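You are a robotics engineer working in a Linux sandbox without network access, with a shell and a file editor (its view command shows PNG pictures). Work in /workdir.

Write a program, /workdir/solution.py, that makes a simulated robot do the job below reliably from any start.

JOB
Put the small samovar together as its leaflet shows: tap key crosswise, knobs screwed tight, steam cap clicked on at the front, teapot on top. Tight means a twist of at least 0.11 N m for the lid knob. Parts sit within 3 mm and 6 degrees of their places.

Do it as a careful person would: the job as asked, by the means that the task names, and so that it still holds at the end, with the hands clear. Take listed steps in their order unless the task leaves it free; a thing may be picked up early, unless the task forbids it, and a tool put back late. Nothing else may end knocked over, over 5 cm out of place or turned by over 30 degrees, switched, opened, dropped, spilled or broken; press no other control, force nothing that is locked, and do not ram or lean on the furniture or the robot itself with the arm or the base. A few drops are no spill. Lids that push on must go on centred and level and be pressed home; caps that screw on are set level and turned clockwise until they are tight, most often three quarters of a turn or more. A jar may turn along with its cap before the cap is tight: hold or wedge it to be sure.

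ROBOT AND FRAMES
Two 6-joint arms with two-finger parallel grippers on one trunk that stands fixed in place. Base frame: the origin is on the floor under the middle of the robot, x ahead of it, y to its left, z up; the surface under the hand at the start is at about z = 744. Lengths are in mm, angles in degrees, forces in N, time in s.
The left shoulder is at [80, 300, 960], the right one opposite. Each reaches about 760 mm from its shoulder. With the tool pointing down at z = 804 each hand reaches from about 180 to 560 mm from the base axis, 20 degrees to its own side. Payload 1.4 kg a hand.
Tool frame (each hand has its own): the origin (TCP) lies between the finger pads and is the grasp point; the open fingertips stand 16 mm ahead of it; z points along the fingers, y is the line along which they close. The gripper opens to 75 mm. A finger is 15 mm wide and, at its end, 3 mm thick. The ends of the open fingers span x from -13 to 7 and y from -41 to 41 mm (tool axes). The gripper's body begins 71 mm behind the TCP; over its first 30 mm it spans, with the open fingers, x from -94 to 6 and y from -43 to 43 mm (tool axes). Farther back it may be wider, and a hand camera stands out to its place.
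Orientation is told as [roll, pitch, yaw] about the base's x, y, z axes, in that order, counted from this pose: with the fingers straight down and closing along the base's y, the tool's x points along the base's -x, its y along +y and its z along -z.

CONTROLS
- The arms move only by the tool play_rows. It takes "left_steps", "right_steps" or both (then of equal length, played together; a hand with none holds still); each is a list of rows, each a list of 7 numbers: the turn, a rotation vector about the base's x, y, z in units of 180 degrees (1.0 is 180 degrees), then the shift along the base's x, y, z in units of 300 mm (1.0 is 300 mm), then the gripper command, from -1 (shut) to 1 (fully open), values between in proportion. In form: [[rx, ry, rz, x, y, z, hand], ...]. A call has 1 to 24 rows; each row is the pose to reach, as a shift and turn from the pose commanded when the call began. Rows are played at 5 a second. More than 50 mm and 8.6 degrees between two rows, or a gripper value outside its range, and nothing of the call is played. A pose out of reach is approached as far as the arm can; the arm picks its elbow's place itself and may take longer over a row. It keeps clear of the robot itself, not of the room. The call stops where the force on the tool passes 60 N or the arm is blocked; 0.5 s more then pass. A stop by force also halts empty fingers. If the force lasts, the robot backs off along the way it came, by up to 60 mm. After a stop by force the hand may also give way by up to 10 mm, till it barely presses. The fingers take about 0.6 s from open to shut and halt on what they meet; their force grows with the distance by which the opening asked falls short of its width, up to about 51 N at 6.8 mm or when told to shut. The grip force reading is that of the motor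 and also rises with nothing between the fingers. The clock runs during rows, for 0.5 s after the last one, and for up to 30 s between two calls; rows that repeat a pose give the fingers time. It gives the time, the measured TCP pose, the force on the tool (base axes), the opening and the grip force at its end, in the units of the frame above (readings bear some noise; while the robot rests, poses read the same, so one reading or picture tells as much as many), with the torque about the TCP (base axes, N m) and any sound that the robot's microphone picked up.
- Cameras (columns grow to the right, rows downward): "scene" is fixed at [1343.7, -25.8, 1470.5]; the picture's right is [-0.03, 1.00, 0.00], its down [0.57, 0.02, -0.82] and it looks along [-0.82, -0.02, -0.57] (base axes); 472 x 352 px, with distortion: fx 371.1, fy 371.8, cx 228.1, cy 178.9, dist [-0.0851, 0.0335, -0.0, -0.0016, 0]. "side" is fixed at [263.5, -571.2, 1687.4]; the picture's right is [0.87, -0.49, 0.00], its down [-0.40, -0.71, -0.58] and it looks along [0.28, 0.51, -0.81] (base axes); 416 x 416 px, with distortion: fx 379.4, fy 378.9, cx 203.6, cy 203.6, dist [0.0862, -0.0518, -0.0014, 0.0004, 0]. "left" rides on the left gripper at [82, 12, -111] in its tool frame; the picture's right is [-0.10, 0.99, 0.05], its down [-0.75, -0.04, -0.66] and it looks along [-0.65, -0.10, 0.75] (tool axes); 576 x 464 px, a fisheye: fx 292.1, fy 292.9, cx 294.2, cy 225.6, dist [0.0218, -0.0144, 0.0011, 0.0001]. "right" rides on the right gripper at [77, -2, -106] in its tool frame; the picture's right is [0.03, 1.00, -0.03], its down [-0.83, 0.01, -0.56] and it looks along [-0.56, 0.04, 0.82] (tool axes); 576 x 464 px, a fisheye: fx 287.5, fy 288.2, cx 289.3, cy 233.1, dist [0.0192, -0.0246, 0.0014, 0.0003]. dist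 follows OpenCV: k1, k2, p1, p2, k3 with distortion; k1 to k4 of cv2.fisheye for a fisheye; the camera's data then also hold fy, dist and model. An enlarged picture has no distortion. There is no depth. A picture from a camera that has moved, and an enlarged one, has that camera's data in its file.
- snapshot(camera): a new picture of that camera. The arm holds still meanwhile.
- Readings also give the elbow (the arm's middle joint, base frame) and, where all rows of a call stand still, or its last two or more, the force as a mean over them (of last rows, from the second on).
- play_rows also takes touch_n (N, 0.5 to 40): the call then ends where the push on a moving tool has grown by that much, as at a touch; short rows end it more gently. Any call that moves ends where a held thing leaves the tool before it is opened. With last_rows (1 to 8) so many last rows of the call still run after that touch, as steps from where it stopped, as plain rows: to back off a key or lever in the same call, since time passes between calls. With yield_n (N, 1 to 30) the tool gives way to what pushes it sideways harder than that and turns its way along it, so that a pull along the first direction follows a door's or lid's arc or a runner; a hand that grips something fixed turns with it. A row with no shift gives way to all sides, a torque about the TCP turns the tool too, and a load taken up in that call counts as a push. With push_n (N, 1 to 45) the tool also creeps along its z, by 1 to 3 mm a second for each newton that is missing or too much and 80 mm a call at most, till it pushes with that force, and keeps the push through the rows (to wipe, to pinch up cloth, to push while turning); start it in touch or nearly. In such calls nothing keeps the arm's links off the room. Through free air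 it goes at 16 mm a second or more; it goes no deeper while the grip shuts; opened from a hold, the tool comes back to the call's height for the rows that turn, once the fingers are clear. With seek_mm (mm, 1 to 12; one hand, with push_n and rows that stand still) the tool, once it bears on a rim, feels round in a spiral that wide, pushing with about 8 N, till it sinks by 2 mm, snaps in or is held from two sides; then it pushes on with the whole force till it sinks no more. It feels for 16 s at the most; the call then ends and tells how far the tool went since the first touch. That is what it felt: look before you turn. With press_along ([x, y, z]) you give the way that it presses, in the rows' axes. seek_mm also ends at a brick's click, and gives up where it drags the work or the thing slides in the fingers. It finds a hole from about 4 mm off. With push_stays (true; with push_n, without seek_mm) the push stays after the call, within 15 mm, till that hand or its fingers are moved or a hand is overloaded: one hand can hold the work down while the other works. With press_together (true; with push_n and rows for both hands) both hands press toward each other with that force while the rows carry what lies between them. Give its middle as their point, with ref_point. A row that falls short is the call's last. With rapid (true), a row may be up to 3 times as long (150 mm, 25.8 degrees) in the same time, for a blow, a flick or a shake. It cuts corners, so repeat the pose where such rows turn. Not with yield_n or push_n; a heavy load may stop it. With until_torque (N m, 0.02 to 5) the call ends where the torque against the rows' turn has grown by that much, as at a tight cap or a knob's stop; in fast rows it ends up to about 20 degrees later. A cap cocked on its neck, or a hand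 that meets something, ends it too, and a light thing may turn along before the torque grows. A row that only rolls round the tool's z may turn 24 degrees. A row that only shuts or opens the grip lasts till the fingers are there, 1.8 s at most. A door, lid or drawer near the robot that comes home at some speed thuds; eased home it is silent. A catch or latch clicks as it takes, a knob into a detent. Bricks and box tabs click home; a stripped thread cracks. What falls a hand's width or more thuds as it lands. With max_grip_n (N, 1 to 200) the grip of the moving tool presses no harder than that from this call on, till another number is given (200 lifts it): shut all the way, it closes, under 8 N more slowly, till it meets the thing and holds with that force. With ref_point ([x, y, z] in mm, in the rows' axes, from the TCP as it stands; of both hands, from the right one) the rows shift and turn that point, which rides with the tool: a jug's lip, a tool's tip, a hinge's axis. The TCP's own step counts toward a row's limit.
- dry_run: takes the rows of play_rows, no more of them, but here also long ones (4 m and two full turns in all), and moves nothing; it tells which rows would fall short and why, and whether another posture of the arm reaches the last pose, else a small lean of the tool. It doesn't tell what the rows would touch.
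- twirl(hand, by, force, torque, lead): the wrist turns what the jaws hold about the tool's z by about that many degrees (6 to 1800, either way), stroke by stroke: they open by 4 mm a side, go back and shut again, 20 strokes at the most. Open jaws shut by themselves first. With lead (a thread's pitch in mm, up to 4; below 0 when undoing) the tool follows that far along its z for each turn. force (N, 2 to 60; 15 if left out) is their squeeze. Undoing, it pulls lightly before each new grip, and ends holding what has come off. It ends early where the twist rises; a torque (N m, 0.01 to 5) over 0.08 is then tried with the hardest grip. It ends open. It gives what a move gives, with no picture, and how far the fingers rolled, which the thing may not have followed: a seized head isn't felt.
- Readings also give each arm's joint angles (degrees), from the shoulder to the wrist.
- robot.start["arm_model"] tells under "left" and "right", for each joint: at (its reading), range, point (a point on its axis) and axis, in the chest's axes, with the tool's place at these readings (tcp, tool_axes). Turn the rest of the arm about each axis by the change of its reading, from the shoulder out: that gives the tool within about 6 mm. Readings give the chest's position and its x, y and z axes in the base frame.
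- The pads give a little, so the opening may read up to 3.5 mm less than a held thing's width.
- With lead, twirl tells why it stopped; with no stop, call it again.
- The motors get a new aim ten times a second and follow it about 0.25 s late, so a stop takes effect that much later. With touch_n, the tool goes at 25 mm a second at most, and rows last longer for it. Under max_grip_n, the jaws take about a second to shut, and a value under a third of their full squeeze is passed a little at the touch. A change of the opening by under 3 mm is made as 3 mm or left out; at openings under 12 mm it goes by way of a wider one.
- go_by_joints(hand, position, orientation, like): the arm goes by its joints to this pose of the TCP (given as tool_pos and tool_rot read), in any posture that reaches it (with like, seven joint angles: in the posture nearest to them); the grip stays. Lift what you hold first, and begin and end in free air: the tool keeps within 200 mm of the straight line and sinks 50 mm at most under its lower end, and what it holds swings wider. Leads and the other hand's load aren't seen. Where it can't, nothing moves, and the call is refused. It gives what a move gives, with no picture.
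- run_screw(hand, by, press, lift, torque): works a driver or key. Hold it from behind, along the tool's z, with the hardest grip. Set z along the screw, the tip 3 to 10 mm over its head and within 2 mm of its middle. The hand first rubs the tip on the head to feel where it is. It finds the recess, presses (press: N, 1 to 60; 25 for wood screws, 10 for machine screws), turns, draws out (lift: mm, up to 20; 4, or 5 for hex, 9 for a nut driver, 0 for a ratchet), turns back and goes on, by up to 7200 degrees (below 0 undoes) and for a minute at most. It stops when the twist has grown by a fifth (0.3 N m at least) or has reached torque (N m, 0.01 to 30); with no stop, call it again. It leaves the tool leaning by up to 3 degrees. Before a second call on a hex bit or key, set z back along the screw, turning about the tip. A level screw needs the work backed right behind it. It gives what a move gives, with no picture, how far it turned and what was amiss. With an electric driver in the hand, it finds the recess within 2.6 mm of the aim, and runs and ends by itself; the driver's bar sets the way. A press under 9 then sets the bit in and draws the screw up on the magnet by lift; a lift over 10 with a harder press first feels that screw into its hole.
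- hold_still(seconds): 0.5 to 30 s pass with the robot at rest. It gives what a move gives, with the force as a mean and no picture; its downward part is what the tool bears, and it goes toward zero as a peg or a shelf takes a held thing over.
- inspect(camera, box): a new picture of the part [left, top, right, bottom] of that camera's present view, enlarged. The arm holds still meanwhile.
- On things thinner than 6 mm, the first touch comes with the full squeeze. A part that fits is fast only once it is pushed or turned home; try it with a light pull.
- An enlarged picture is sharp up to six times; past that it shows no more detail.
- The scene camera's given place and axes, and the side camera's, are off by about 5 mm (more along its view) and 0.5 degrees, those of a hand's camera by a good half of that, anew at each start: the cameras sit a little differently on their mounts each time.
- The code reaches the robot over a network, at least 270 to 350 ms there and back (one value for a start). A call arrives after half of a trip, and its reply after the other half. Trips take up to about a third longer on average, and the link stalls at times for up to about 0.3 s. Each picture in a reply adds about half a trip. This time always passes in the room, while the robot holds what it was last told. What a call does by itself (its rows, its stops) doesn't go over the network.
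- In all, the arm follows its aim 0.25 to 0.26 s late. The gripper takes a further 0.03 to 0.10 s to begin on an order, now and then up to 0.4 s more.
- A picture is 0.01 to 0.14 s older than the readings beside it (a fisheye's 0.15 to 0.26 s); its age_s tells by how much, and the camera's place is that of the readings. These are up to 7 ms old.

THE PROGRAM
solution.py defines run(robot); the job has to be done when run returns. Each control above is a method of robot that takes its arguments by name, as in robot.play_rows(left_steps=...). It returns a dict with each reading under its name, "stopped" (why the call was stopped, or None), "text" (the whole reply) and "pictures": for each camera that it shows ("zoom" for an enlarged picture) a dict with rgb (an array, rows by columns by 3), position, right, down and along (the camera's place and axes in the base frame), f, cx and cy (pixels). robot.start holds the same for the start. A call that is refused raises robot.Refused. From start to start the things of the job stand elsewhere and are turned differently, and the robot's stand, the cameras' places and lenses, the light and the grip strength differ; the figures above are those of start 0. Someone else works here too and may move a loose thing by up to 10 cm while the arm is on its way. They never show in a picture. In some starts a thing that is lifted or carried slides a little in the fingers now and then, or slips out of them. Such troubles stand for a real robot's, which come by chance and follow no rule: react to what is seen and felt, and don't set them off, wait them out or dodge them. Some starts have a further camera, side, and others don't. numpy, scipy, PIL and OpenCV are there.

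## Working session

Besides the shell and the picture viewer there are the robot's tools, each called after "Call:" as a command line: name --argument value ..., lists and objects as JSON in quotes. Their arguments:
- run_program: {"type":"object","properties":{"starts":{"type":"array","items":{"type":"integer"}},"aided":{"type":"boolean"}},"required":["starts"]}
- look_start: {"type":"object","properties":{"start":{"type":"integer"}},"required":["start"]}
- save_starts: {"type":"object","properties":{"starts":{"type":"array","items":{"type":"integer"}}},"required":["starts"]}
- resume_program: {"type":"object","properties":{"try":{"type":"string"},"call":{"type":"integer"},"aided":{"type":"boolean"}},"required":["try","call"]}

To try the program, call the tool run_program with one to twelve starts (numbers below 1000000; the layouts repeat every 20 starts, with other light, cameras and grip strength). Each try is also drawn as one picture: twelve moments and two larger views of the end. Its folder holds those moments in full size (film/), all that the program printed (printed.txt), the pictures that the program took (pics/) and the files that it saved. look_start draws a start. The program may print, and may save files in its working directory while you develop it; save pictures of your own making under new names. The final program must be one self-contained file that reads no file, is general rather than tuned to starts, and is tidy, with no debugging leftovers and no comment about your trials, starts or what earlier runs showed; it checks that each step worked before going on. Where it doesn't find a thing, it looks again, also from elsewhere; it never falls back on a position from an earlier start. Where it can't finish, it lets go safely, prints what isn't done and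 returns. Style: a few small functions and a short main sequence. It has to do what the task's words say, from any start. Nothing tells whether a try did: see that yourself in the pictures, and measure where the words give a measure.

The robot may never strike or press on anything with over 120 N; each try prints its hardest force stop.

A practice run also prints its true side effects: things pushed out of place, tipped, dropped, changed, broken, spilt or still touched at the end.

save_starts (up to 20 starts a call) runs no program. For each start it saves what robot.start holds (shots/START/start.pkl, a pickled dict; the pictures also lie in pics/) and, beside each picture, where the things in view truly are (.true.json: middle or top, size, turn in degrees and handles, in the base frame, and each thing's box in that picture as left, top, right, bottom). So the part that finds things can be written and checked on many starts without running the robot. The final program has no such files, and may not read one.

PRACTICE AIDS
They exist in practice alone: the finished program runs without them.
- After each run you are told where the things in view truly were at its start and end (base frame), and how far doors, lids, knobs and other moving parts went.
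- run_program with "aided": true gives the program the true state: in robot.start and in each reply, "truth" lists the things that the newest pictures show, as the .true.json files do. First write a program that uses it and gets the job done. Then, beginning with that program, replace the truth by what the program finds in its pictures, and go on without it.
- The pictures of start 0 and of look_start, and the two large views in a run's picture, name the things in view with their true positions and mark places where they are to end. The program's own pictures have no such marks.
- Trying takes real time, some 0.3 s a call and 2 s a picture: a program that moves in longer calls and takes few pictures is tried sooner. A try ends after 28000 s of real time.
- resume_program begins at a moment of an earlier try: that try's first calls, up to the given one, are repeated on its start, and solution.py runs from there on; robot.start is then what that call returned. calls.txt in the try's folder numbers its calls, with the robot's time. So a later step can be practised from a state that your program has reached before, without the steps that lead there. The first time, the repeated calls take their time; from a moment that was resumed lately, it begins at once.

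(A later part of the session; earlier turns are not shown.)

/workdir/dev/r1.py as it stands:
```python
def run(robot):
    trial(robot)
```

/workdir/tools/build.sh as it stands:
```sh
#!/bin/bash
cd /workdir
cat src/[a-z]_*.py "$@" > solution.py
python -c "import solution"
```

```bash
cd /workdir && cp solution.py /tmp/solution_056.py && cat dev/rig.py && cat src/f_plan.py
```

```text
# ================================================================ development rig
import os, pickle, time, traceback, sys
sys.path.insert(0,'/workdir/dev')
class M:
    def draw(pic,items,crop=None,size=480):
        k=size/max(pic.rgb.shape[:2]); im=cv2.resize(pic.rgb,None,fx=k,fy=k,interpolation=cv2.INTER_AREA if k<1 else cv2.INTER_CUBIC)
        for shape,T in items:
            P,W=outline(pic,shape,T,350)
            if not len(P): continue
            off,tr,_=pull(pic,T,P,W,1.0)
            for q,t in zip(pic.project(apply(T,P)),tr):
                cv2.circle(im,tuple(int(x) for x in np.round(((q+.5)*k-.5)*16)),14,(0,255,0) if t>.3 else (255,0,255),-1,cv2.LINE_AA,4)
        return im
from proxy import Proxy
np.set_printoptions(precision=1, suppress=True, linewidth=200)
cv2.setNumThreads(1)
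TN={'samovar':'small samovar','lid board':'samovar lid board','lid':'small samovar lid','crown':'samovar crown','teapot':'spotted teapot','teapot lid':'spotted teapot lid','lid knob 1':'lid knob','lid knob 2':'lid knob'}
class Rig: pass
RIG=Rig(); RIG.last=None; RIG.depth=0
def log(*a):
    with open('trace.txt','a') as f: print('%3d'%RIG.robot.n,'  '*RIG.depth,*a,file=f)
def fmt(v): return '['+' '.join('%.1f'%x for x in v)+']'
def true_of(thing,T):
    L=[t for t in (RIG.robot.truth or []) if t['name']==TN.get(thing.name,thing.name)]
    c=apply(T,thing.shape.centre)
    return min(L,key=lambda t:norm(t['centre']-c)) if L else None
def err(thing,T):
    t=true_of(thing,T)
    if t is None: return ''
    return 'err%s yaw%.0f tilt%.0f/%.0f'%(fmt(apply(T,thing.shape.centre)-t['centre']),wrap(heading(T[:,0])-t['yaw'],thing.period) if thing.period else 0,angle_between(T[:3,2],UP),t['tilt'])
def wrapped(name,after):
    f=globals()[name]
    def g(*a,**k):
        RIG.depth+=1
        try: r=f(*a,**k)
        finally: RIG.depth-=1
        after(r,*a,**k); return r
    globals()[name]=g
def save_fit(tag,name,fit):
    if RIG.last is None: return
    pics,shape,T=RIG.last; os.makedirs('fits',exist_ok=True)
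    im=np.hstack([cv2.resize(M.draw(p,[(shape,T)],size=480),(480,480)) for p in pics]).copy()
    cv2.putText(im,'%d %s %s %.2f'%(RIG.robot.n,tag,name,fit.match),(4,16),0,.55,(255,255,0),2)
    cv2.imwrite('fits/%03d_%s_%s.jpg'%(RIG.robot.n,tag,name.replace(' ','')),im[...,::-1])
def _refine(r,pics,shape,*a,**k): RIG.last=([copy.copy(p) for p in pics],shape,r.pose)
wrapped('refine',_refine)
def _see(r,bench,arm,thing,*a,**k):
    log('see',arm.hand[0],thing.name,'%.2f/%d'%(r.match,r.points),'off',fmt(arm.offset),'slack',fmt(arm.slack[2:]),err(thing,thing.pose)); save_fit('see',thing.name,r)
    RIG.robot.note(dict(call='see',n=RIG.robot.n,thing=thing.name,hand=arm.hand,match=r.match,rel=inv(RIG.last[0][0].pose)@RIG.last[2],tool=arm.pose,read=arm.read,mount=arm.mount,pose=thing.pose))
wrapped('see',_see)
def _held(r,bench,arm,*a,**k):
    t=arm.held; T=arm.pose@arm.hold; h=arm.hold
    log('held',t.name,'%.2f/%d'%(r.match,r.points),'hold',fmt(apply(h,t.shape.centre)),'axis',fmt(100*h[:3,2]),'to goal',fmt(np.r_[apply(inv(t.goal),T[:3,3]),rotvec(swing(UP,T[:3,2]))[:2],wrap(heading(T[:,0])-heading(t.goal[:,0]),t.period) if t.period else 0])); save_fit('held',t.name,r)
    RIG.robot.note(dict(call='held',n=RIG.robot.n,thing=t.name,hand=arm.hand,match=r.match,rel=inv(RIG.last[0][0].pose)@RIG.last[2],tool=arm.pose,read=arm.read,mount=arm.mount,pose=T))
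wrapped('see_held',_held)
wrapped('find',lambda r,b,t,*a,**k:log('find',t.name,'%.2f'%r.match,err(t,r.pose)))
wrapped('find_samovar',lambda r,b,*a:log('samovar',err(b.body,b.body.pose),'level %.1f'%b.level))
wrapped('find_board',lambda r,b,t,s:log(t.name,err(t,t.pose)))
wrapped('plan',lambda m,b,t:log('plan',t.name,m.arm.hand,'lean',m.lean,'w',m.width,'cost %.1f'%m.cost,'stopover'*(m.stopover is not None)))
_play=Arm.play
def play(s,aims,**o):
    steps=[gap(s.aim,T) for T in aims]
    try: r=_play(s,aims,**o)
    except Trouble as e: log('TROUBLE',e,s.reply['stopped']); raise
    R=s.reply; h=s.hand
    extra=[l for l in R['text'].split('\n') if l and not l.startswith(('time_s','left','right','chest'))]
    if RIG.quiet and not extra: return r
    log('play',h[0],len(steps),fmt(steps[-1]),o or '','g%.0f'%s.grip,'-> open %.1f'%s.opening,'F',fmt(R[h+'_force']),'Mz %.2f'%R[h+'_moment'][2],*extra); return r
Arm.play=play
RIG.quiet=0
def quiet(name):
    f=getattr(Arm,name)
    def g(s,T,*a,**k):
        RIG.quiet+=1; n=RIG.robot.n
        try: r=f(s,T,*a,**k)
        finally: RIG.quiet-=1
        log(name,s.hand[0],'x%d'%(RIG.robot.n-n),'left',fmt(gap(s.pose,T)),'sag',fmt(s.sag[:3]),'' if r is True else r if r is False else '%.1f'%r); return r
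    setattr(Arm,name,g)
quiet('settle'); quiet('lower')
_creep=Arm.creep
def creep(s,*path,push=None,**k):
    if push is None: return _creep(s,*path,**k)
    RIG.quiet+=push is not None
    try: _creep(s,*path,push=push,**k)
    finally: RIG.quiet-=push is not None
    if push is not None: log('push',fmt(gap(path[-1],s.pose)[[0,1,2,5]]),'F',fmt(s.reply[s.hand+'_force']),'Mz',s.reply[s.hand+'_moment'][2],truths(TN.get(s.held.name,s.held.name) if s.held else 'steam cap','small samovar lid','small samovar',near=s.pose[:3,3]))
Arm.creep=creep
ARM_KEYS='claim sag aim width offset slack doubt mount told_mount hold grip knows_errors finger_match'.split()
def state(b):
    return dict(n=RIG.robot.n,level=b.level,sounds=list(b.sounds),things={t.name:{k:getattr(t,k) for k in('pose','seated','sure','done','turned','last_near','tight')} for t in(b.body,*b.boards,*b.parts)},
           arms=[{**{k:getattr(a,k) for k in ARM_KEYS},'read':a.read,'opening':a.opening,'held':a.held and a.held.name} for a in b.arms])
def restore(b,d):
    b.level=d['level']; b.sounds[:]=d.get('sounds',[]); N={t.name:t for t in(b.body,*b.boards,*b.parts)}
    for n,v in d['things'].items(): N[n].__dict__.update(v)
    for a,v in zip(b.arms,d['arms']): a.__dict__.update(v); a.held=N.get(v['held'])
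    return N
def checkpoint(b,tag,**extra):
    pickle.dump(dict(state(b),start=RIG.start,extra=extra),open('cp_%03d.pkl'%RIG.robot.n,'wb')); log('=== checkpoint',tag)
def cased(name):
    f=globals()[name]
    def g(b,arm,*a,**k):
        s=state(b); r=f(b,arm,*a,**k)
        RIG.robot.note(dict(call='case',fn=name,hand=arm.hand,args=[x.name if isinstance(x,Thing) else x for x in a],kw=k,before=s,after=state(b),match=r.match)); return r
    globals()[name]=g
cased('see'); cased('see_held')
def begin(robot,resume=None):
    RIG.robot=robot=Proxy(robot); RIG.start={'pictures':robot.start['pictures']} if not resume else None
    if not resume: return Bench(robot),None
    d=pickle.load(open(resume,'rb')); RIG.start=d['start']; robot.n=d['n']
    now=robot.hold_still(seconds=0.5); robot.start={**now,**d['start']}
    Arm.find_fingers=lambda s:None
    b=Bench(robot); restore(b,d)
    return b,d['extra']
def truths(*names,near=np.zeros(3)):
    L=[min(c,key=lambda t:norm(t['centre']-near)) for n in names for c in [[t for t in RIG.robot.truth or [] if t['name']==n]] if c]
    return ' | '.join('%d %d %d y%d t%d'%(*t['centre'],t['yaw'],t['tilt']) for t in L)

def _mis(r,b,arm,t,*a,**k):
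    log('MISFIT',t.name,fmt([*gap(t.goal,t.pose)[:3],r]),'true',truths(TN.get(t.name,t.name),near=t.centre),'/',truths(TN.get(t.parent.name,t.parent.name)),'/',truths('small samovar'))
wrapped('misfit',_mis)
RIG.inplan=0; _ph=plan_hold
def plan_hold(*a,**k):
    RIG.inplan=1
    try: return _ph(*a,**k)
    finally: RIG.inplan=0
for _n in('plan_hold','plan_drag','plan_turn','plan_press','plan_strokes','plan_sweep'): wrapped(_n,lambda m,b,t,_n=_n,**k:RIG.inplan and _n!='plan_hold' or log(_n,t.name,m.arm.hand,'lean',m.lean,'w',m.width,'cost %.1f'%m.cost,getattr(m,'sweep','')))
wrapped('find_nearby',lambda r,b,a,t,*x:(log('nearby',t.name,r,r and err(t,t.pose)),save_fit('near',t.name,Fit(None,r))))
wrapped('straighten',lambda r,b,t,a:log('STRAIGHTENED',t.name,'%.1f'%a))
wrapped('screw_tight',lambda r,b,t:log('TIGHT',t.name,t.turned))
wrapped('steady',lambda r,b,t,p:checkpoint(b,t.name+' steadied'))
wrapped('wind',lambda r,b,t,e:checkpoint(b,t.name+' wound'))
wrapped('withdraw',lambda r,b,a:log('withdrawn',a.hand))
wrapped('survey',lambda r,b,*a:checkpoint(b,'survey'))
wrapped('seat',lambda r,b,t:checkpoint(b,t.name+' seated'))
wrapped('persist',lambda r,b,t:(checkpoint(b,t.name+' done'),log('time',RIG.robot.st['time_s'],'real %d'%(time.time()-RIG.t0),'cpu %d'%time.process_time())))
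RIG.t0=time.time()
_print=print
def print(*a,**k):
    _print(*a,**k)
    if not k: log('PRINT',*a)
_install=install
def install(b,t):
    if t.failures>RIG.patience: t.failures=99; raise Trouble('enough')
    _install(b,t)
RIG.patience=6
def trial(robot,names=None,resume=None):
    b,_=begin(robot,resume)
    try:
        if not resume:
            take_stock(b)
        for t in b.parts:
            if not names or t.name in names: persist(b,t)
    except (Trouble,robot.Refused) as e: print('Giving up',e)
    except Exception: log(traceback.format_exc()); raise
    finish(b)


# ---------------------------------------------------------------- planning

LEANS = np.r_[-130:-70:10, -70:80:5, 80:131:10]
PLAY = 14.0
ASTRIDE = 12.0  # the opening at which the fingers ride on the steam cap's cone
HANDY = np.array([430.0, 0.0])  # where both hands reach the samovar well
FREE_THREAD = 1050  # degrees by which a knob runs down its stud before it may come tight
TRUNK = Shape(box((-130, 165), (-420, 420), (875, 920)), box((-130, 150), (-120, 120), (600, 880)),
              rod((0, 0, 900), (0, 0, 1500), 45), *[rod((60, y, 900), (60, y, 1020), 55) for y in (-300, 300)])


@lru_cache(None)
def hand_balls(opening):
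    """Rows of (x, y, z, radius) that cover the hand, with a margin that grows away from the fingertips."""
    balls = [(-44, 0, z, 35) for z in (-100, -133, -166)] + [(x, 5, -122, 12) for x in (0, 25, 50, 70)] + [(88, 5, -116, 21)]
    balls += [(x, y * max(27, opening / 2 + 5), -69, 19) for x in (-78, -44, -10) for y in (-1, -0.33, 0.33, 1)]
    for z, back, thick, count in [(14, -7, 3, 3), (8, -12, 4, 3), (0, -19, 5, 4), (-13, -30, 7, 4), (-28, -47, 12, 4),
                                  (-46, -80, 19, 5)]:
        balls += [(x, side * (opening + thick) / 2, z, thick / 2)
                  for x in np.linspace(back + thick / 2, 5.5 - thick / 2, count) for side in (-1, 1)]
    balls = np.array(balls, float)
    balls[:, 3] += 0.03 * norm(balls[:, :3], axis=1)
    return balls


def distance_of(points, radii, obstacles):
    """For each row of balls: how far the nearest one is from the obstacles, up to 30 mm."""
    result = np.full(points.shape[:2], 30.0)
    for shape, T in obstacles:
        near = np.nonzero(norm(points - apply(T, shape.centre), axis=2) < shape.radius + 30 + radii)
        if len(near[0]):
            distance = shape.distance(apply(inv(T), points[near]), 75) - radii[near[1]]
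            result[near] = np.minimum(result[near], distance)
    return result.min(1)


def arm_balls(arm, poses, opening, load=None):
    """For each tool pose the middles of the balls that cover an arm and its load, and the balls' radii."""
    balls = hand_balls(round(opening))
    if load:
        balls = np.vstack([balls, np.c_[apply(arm.hold, load.shape.balls[:, :3]), load.shape.balls[:, 3]]])
    hand = balls[:, :3] @ poses[:, :3, :3].transpose(0, 2, 1) + poses[:, None, :3, 3]
    _, places, axes = posture(arm.base, poses)
    links = [[0.75, 0.25, 0], [0.5, 0.5, 0], [0.25, 0.75, 0], [0, 1, 0], [0, 0.5, 0.5]] @ places
    motor = places[:, 2:] - [[35], [66]] * axes[:, None, :, 1]
    return np.concatenate([hand, links, motor], 1), np.r_[balls[:, 3], np.full(6, 42.0), 45]


def room_taken(arm, poses):
    """An arm at some tool poses, as an obstacle for the other arm."""
    points, radii = arm_balls(arm, np.array(poses), arm.opening)
    return Balls(points, radii + 10), np.eye(4)


def clearance(bench, arm, poses, opening, obstacles, load=None):
    """For each tool pose: how far an arm and its load keep from the obstacles and the robot, and how far from the table."""
    holding = [room_taken(other, other.claim) for other in bench.arms if other.claim and other is not arm]
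    points, radii = arm_balls(arm, poses, opening, load)
    return np.c_[distance_of(points, radii, [*obstacles, *holding, (TRUNK, shift(*arm.offset))]),
                 (points[..., 2] - radii).min(1) - bench.level]


def route(bench, arm, goal):
    """A clear path from the tool to a goal, through poses drawn at random where the straight way is barred."""
    other, rng = bench.other(arm), bench.rng
    obstacles = bench.obstacles() + [room_taken(other, [other.pose])]
    if arm.held is bench.key and not bench.lid.seated:
        obstacles.append((Shape(rod((0, 0, 100), (0, 0, 500), 50)), bench.body.pose))

    def apart(poses, T):
        cosine = ((poses[..., :3, :3] * T[:3, :3]).sum((-1, -2)) - 1) / 2
        return np.hypot(norm(poses[..., :3, 3] - T[:3, 3], axis=-1), 120 * np.arccos(np.clip(cosine, -1, 1)))

    def margins(poses):
        return np.c_[clearance(bench, arm, poses, arm.opening, obstacles, arm.held), posture(arm.base, poses)[0]]

    def free(poses, care):
        near_ends = [m - 1.5 + care * apart(poses, T)[:, None] * [0.12, 0.25, 0.02] for m, T in zip(at_ends, ends)]
        return (margins(poses) >= np.minimum(np.minimum(*near_ends), care * np.array([18, 75, 4]))).all(1)

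    def drawn():
        T, spread = straight[int(np.clip(rng.uniform(-0.3, 1.3), 0, 0.999) * len(straight))], rng.uniform(15, 110)
        at = T[:3, 3] + spread * (rng.normal(size=3) + 0.7 * UP)
        if rng.random() < 0.3:
            return aimed(heading(at - arm.base) + rng.normal(0, 25), rng.uniform(10, 70), at)
        return pose(T[:3, :3] @ rot([0, rng.normal(0, 0.2 * spread), 0]), at)

    ends = np.array([arm.pose, goal])
    at_ends, straight = margins(ends), glide(ends, arm.base)
    if free(straight, 1).all():
        return straight
    for count, care in ((150, 1), (500, 1), (500, 0.4)):
        nodes = np.array([drawn() for _ in range(count)])
        nodes = np.concatenate([ends, nodes[free(nodes, care)]])
        to_go, queue, reached = apart(nodes, goal), [(0.0, 0.0, 0, [])], set()
        for _ in range(5 * count):
            while queue and queue[0][2] in reached:
                heapq.heappop(queue)
            if not queue:
                break
            _, length, k, before = heapq.heappop(queue)
            if before and not free(glide(nodes[[before[-1], k]], arm.base, 12, 5), care).all():
                continue
            if k == 1:
                return glide(nodes[before + [k]], arm.base)
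            reached.add(k)
            for i, step in enumerate(apart(nodes, nodes[k])):
                heapq.heappush(queue, (length + step + 1.3 * to_go[i], length + step, i, before + [k]))
    raise Trouble("no clear way for the arm")


@lru_cache(None)
def grasps(thing):
    """A table of the kinds of grasp, and for each kind the tool's poses in the thing's frame."""
    kinds, poses, count = [], [], max(len(grip.turns) for grip in thing.grips)
    for grip, depth, lean in itertools.product(thing.grips, thing.pad_depths, LEANS):
        cost = grip.cost + min(((lean - 25) / 40) ** 2, 4) + (depth - thing.pad_depths[0]) / 3
        kinds.append((grip.width, lean, cost, grip.seat_cost + (max(lean - thing.viewing_lean, 0) / 10) ** 2, grip.when_upright))
        poses.append([aimed(turn, lean, grip.point) @ shift(1.5, 0, -depth) for turn in np.resize(grip.turns, count)])
    middle = thing.shape.core.centre  # lying, it may also be taken by its two ends
    for side, extra in itertools.product((-90, 90), range(0, 360 // count, 15)):
        kinds.append((2 * middle[2], 90, 4, 0, False))
        poses.append([spin(turn + extra) @ pose(rot([side, 0, 0]) @ DOWN, middle) @ shift(1.5, 0, -10)
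                      for turn in range(0, 360, 360 // count)])
    if thing.shape is CAP:  # the fingers' back edges may also be laid level across its top
        for extra, (lean, x, z) in itertools.product((0, 5), [(-50, 17, -3.8), (-50, 24, 4.7), (-46, 31.5, 14)]):
            kinds.append((ASTRIDE, lean, 100, 0, True))
            poses.append([aimed(turn + extra, lean, 17 * UP) @ shift(x, 0, z) for turn in range(0, 360, 360 // count)])
    return np.rec.fromrecords(kinds, names="width, lean, cost, seat_cost, when_upright"), np.array(poses)


def backed_off(T, width, distance):
    """Tool poses drawn back from a grasp: sideways where the thing leaves the fingers no play, else up and back."""
    way = UP - T[..., :3, 2] if width + PLAY / 2 < WIDE_OPEN else 0.5 * UP + unit(T[..., :3, 0] * [1, 1, 0])
    T = T.copy()
    T[..., :3, 3] += distance * unit(way)
    return T


def vantage(T, width):
    """The tool poses from which a hand looks at a thing before and after a grasp."""
    return raised(backed_off(T, width, 55), 15)


def awkwardness(bench, arm, thing, T, tools, width, rise):
    """How awkward it is to come to a thing at pose T, or to raise it from there, with each of some tool poses."""
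    stops = np.stack([tools, backed_off(tools, width, 22), vantage(tools, width), raised(tools, rise)], 1)
    room = posture(arm.base, stops)[0].min(1)
    floor = min(apply(T, thing.shape.corners)[:, 2].min(), bench.level + BOARD_TOP) - bench.level
    opening, cost = min(width + PLAY, WIDE_OPEN), np.full(len(tools), np.inf)
    usable = np.flatnonzero((room > 3) & (abs(tools[:, 2, 1]) < 0.6))
    usable = usable[clearance(bench, arm, tools[usable], opening, [])[:, 1] > floor - 1]
    if len(usable):
        others = bench.obstacles([thing])
        near = clearance(bench, arm, tools[usable], opening, others + [(thing.shape, T)]) - [0, floor - 2]
        usable, near = usable[near.min(1) > -4], near.min(1)[near.min(1) > -4]
        far = clearance(bench, arm, stops[usable, 1:].reshape(-1, 4, 4), opening, others)[:, 0].reshape(-1, 3)
        clear = np.minimum(near, (far - [1, 6, 1]).min(1))
        sideways = wrap(heading(tools[usable, :3, 1].T) - 90 - heading(T[:3, 3] - arm.base))
        cost[usable] = (np.maximum(20 - room[usable], 0) / 11) ** 2 + (np.maximum(5 - clear, 0) / 3) ** 2 + (sideways / 90) ** 2
        spot, eyes = apply(T, (thing.depth + 3) * UP), (tools[usable] @ arm.mount)[:, None, :3, 3]
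        sight = spot + np.linspace(0.2, 0.8, 9)[:, None] * (eyes - spot)
        cost[usable] += np.clip((8 - distance_of(sight, np.zeros(9), others)) / 4, 0, 4)
    return cost


def grasp_costs(bench, thing, T, rise):
    """The awkwardness of each grasp of a thing at pose T, by arm, kind and turn."""
    kinds, poses = grasps(thing)
    costs = np.full((2, *poses.shape[:2]), np.inf)
    widths = set(kinds.width[kinds.when_upright | (T[2, 2] < 0.98)])
    for (k, arm), width in itertools.product([(k, arm) for k, arm in enumerate(bench.arms) if not arm.claim], widths):
        tools = T @ poses[kinds.width == width]
        cost = awkwardness(bench, arm, thing, T, tools.reshape(-1, 4, 4), width, rise)
        costs[k, kinds.width == width] = cost.reshape(tools.shape[:2])
    return costs


class Move:
    """One carrying of a thing: the arm, its grasp and the grasp's width, and the stopover it leads to, if any."""

    def __init__(self, bench, thing, taking, leaving, stopover=None):
        kinds, poses = grasps(thing)
        costs = taking + (leaving if thing.period == 360 else leaving.min(2, keepdims=True)) + kinds.cost[:, None]
        costs = costs + thing.failures * np.random.default_rng(thing.failures).uniform(0, 2, (2, len(kinds), 1))
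        arm, kind, turn = np.unravel_index(costs.argmin(), costs.shape)
        self.cost, self.arm, self.grasp, self.width = costs.min(), bench.arms[arm], poses[kind, turn], kinds.width[kind]
        self.lean, self.stopover = kinds.lean[kind], stopover


def stopovers(bench, thing):
    """Poses in which a thing may be set down for a new grasp."""
    standing, balls = thing.pose[2, 2] > 0.98, thing.shape.balls
    middle = apply(thing.pose, thing.shape.core.centre)
    places = bench.free_places(thing)
    if standing and thing.period == 360:
        places = [np.r_[middle[:2], bench.floor(middle)], *places[:min(thing.failures, 3)]]
    poses = [thing.resting(0, turn, place) for place in places for turn in range(0, thing.period or 1, 30)]
    if not standing:
        poses += [thing.resting(tilt, turn, place) for tilt in thing.tilts[1:2] for place in places[:3] for turn in range(0, 360, 30)]
    others = bench.obstacles([thing], with_boards=False)
    return [T for T in poses if distance_of(apply(T, balls[:, :3])[None], balls[:, 3], others)[0] > 3]


def plan(bench, thing):
    """The next move of a part: to its seat, or to the first of up to two stopovers if no one grasp suits both ends."""
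    def cheapest(costs, stops):
        moves = [Move(bench, thing, costs, there + onward + 3, T) for T, there, onward in stops]
        return min([Move(bench, thing, costs, at_seat)] + moves, key=lambda move: move.cost)

    taking = grasp_costs(bench, thing, thing.pose, 30)
    at_seat = np.min([grasp_costs(bench, thing, thing.goal @ spin(skew), thing.depth + 25) + cost
                      for skew, cost in thing.skews.items()], 0) + grasps(thing)[0].seat_cost[:, None]
    best = cheapest(taking, [])
    if best.cost > 7:
        stops = [(T, grasp_costs(bench, thing, T, 30), np.inf) for T in stopovers(bench, thing)]
        for _ in range(2):
            stops = [(T, there, cheapest(there, [s for s in stops if s[2] < 40]).cost) for T, there, _ in stops]
        best = cheapest(taking, stops)
    return best


def placing(bench, arm, goal, rise, skews):
    """The cost and the pose, of all that look like a goal or are skewed from it, in which the held thing is best set down."""
    goals = np.array([[goal @ spin(skew + turn) for turn in range(0, 360, arm.held.period or 5)] for skew in skews])
    costs = [awkwardness(bench, arm, arm.held, alike[0], alike @ inv(arm.hold), arm.width, rise) + cost
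             for cost, alike in zip(skews.values(), goals)]
    return np.min(costs), goals.reshape(-1, 4, 4)[np.argmin(costs)]


def seating(bench, arm):
    return placing(bench, arm, arm.held.goal, arm.held.depth + 25, arm.held.skews)


def plan_turn(bench, thing, turn=0):
    """The grasp by which a seated part is best turned a little."""
    costs = np.maximum(*(grasp_costs(bench, thing, thing.pose @ spin(angle), 0) for angle in (0, turn)))
    return Move(bench, thing, costs, np.zeros_like(costs))


def plan_sweep(bench, key):
    """The grasp that would take the key by its faces if it stood crosswise, opened wide enough for it as it stands."""
    kinds, (thin, wide) = grasps(key)[0], (grip.width for grip in key.grips[:2])
    costs = grasp_costs(bench, key, key.goal, 0) + 99 * ((kinds.width > thin) | (kinds.lean < 25))[:, None]
    move = Move(bench, key, costs, np.zeros_like(costs))
    move.grasp, move.width = spin(gap(key.pose, key.goal)[5]) @ move.grasp, wide
    return move


def steadying(bench, thing, force):
    """A push on a part that points into the samovar's foot, so that it keeps the samovar from sliding and tipping."""
    return force * unit(0.3 * (bench.body.pose[:3, 3] - thing.centre) - 130 * UP)


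def plan_strokes(bench, knob):
    """The grasp from which a knob is best turned clockwise, with the angle of a stroke. The last strokes are short."""
    last, moves = knob.turned >= FREE_THREAD, []
    costs = grasp_costs(bench, knob, knob.pose, 0)
    for sweep in (40, 60, 90, 120, 150):
        ahead = [np.roll(costs, k, 2) for k in range(sweep // 10 + 1 + last)]
        along = 0.7 * costs + np.mean(ahead, 0) + 0.3 * np.max(ahead, 0) + (100 if last else 360) / sweep
        moves.append(Move(bench, knob, along, np.zeros_like(costs)))
        moves[-1].sweep = sweep
    return min(moves, key=lambda move: move.cost)


def plan_press(bench, cap):
    """The grasp in which the cap is best pressed hard: one in which the joints give way little.

    If a press has not done it, the cap may have slid through the fingers. Every other time they are laid across its top.
    """
    (kinds, poses), costs, way = grasps(cap), grasp_costs(bench, cap, cap.pose, 0), steadying(bench, cap, 1)
    for k, kind, turn in np.argwhere(costs < 65):
        base, tool = bench.arms[k].base, cap.pose @ poses[kind, turn]
        angles = yielding(base, tool, cap.centre, 40 * way)
        room = posture(base, bent(base, tool, angles - bench.arms[k].slack))[0]
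        lack = max(46 - hardest_push(base, tool, cap.centre, way), 0)
        costs[k, kind, turn] += (norm(angles) / 10) ** 2 + max(8 - room, 0) + lack / 3
    if cap.presses % 2:
        costs += np.where(kinds.width == ASTRIDE, -112, 15)[:, None]
    return Move(bench, cap, costs, np.zeros_like(costs))


def plan_hold(bench, body, part, planner):
    """The grasp of a handle of the samovar that leaves the other hand the best moves at a part and at the lid."""
    (kinds, poses), costs = grasps(body), grasp_costs(bench, body, body.pose, 0)
    groups = 4 * np.arange(2)[:, None, None] + 2 * (poses[..., 0, 3] > 0) + (kinds.lean[:, None] > 70)
    moves = [Move(bench, body, costs, np.where(groups == k, 0, np.inf)) for k in range(8)]
    for move in moves:
        move.arm.claim = [body.pose @ move.grasp, vantage(body.pose @ move.grasp, move.width)]
        move.cost += planner(bench, part).cost + min(plan_turn(bench, bench.lid).cost, 60) / 4 if move.cost < 20 else np.inf
        move.arm.claim = []
    return min(moves, key=lambda move: move.cost)


def plan_drag(bench, body):
    """The move that slides the samovar a short way over free table, toward where both hands reach it."""
    goals = np.array([shift(*(rot(turn * UP) @ [40, 0, 0])) @ body.pose for turn in range(0, 360, 15)])
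    room = distance_of(np.array([apply(T, BODY.balls[:, :3]) for T in goals]), BODY.balls[:, 3],
                       bench.obstacles([body, *bench.stack(body)]))
    goal = goals[(norm(goals[:, :2, 3] - HANDY, axis=1) - 5 * np.minimum(room, 15)).argmin()]
    return Move(bench, body, grasp_costs(bench, body, body.pose, 0), grasp_costs(bench, body, goal, 0), goal)
```

```bash
cd /workdir && md5sum solution.py /tmp/solution_056.py && diff -r src /tmp/src_056 && echo same && tools/build.sh dev/rig.py dev/r1.py && md5sum solution.py
```

```text
fb95e567ed2bb75c3939a32a775310c9  solution.py
fb95e567ed2bb75c3939a32a775310c9  /tmp/solution_056.py
same
bb1065f5bbad9f0ecd68a444cd33c303  solution.py
```

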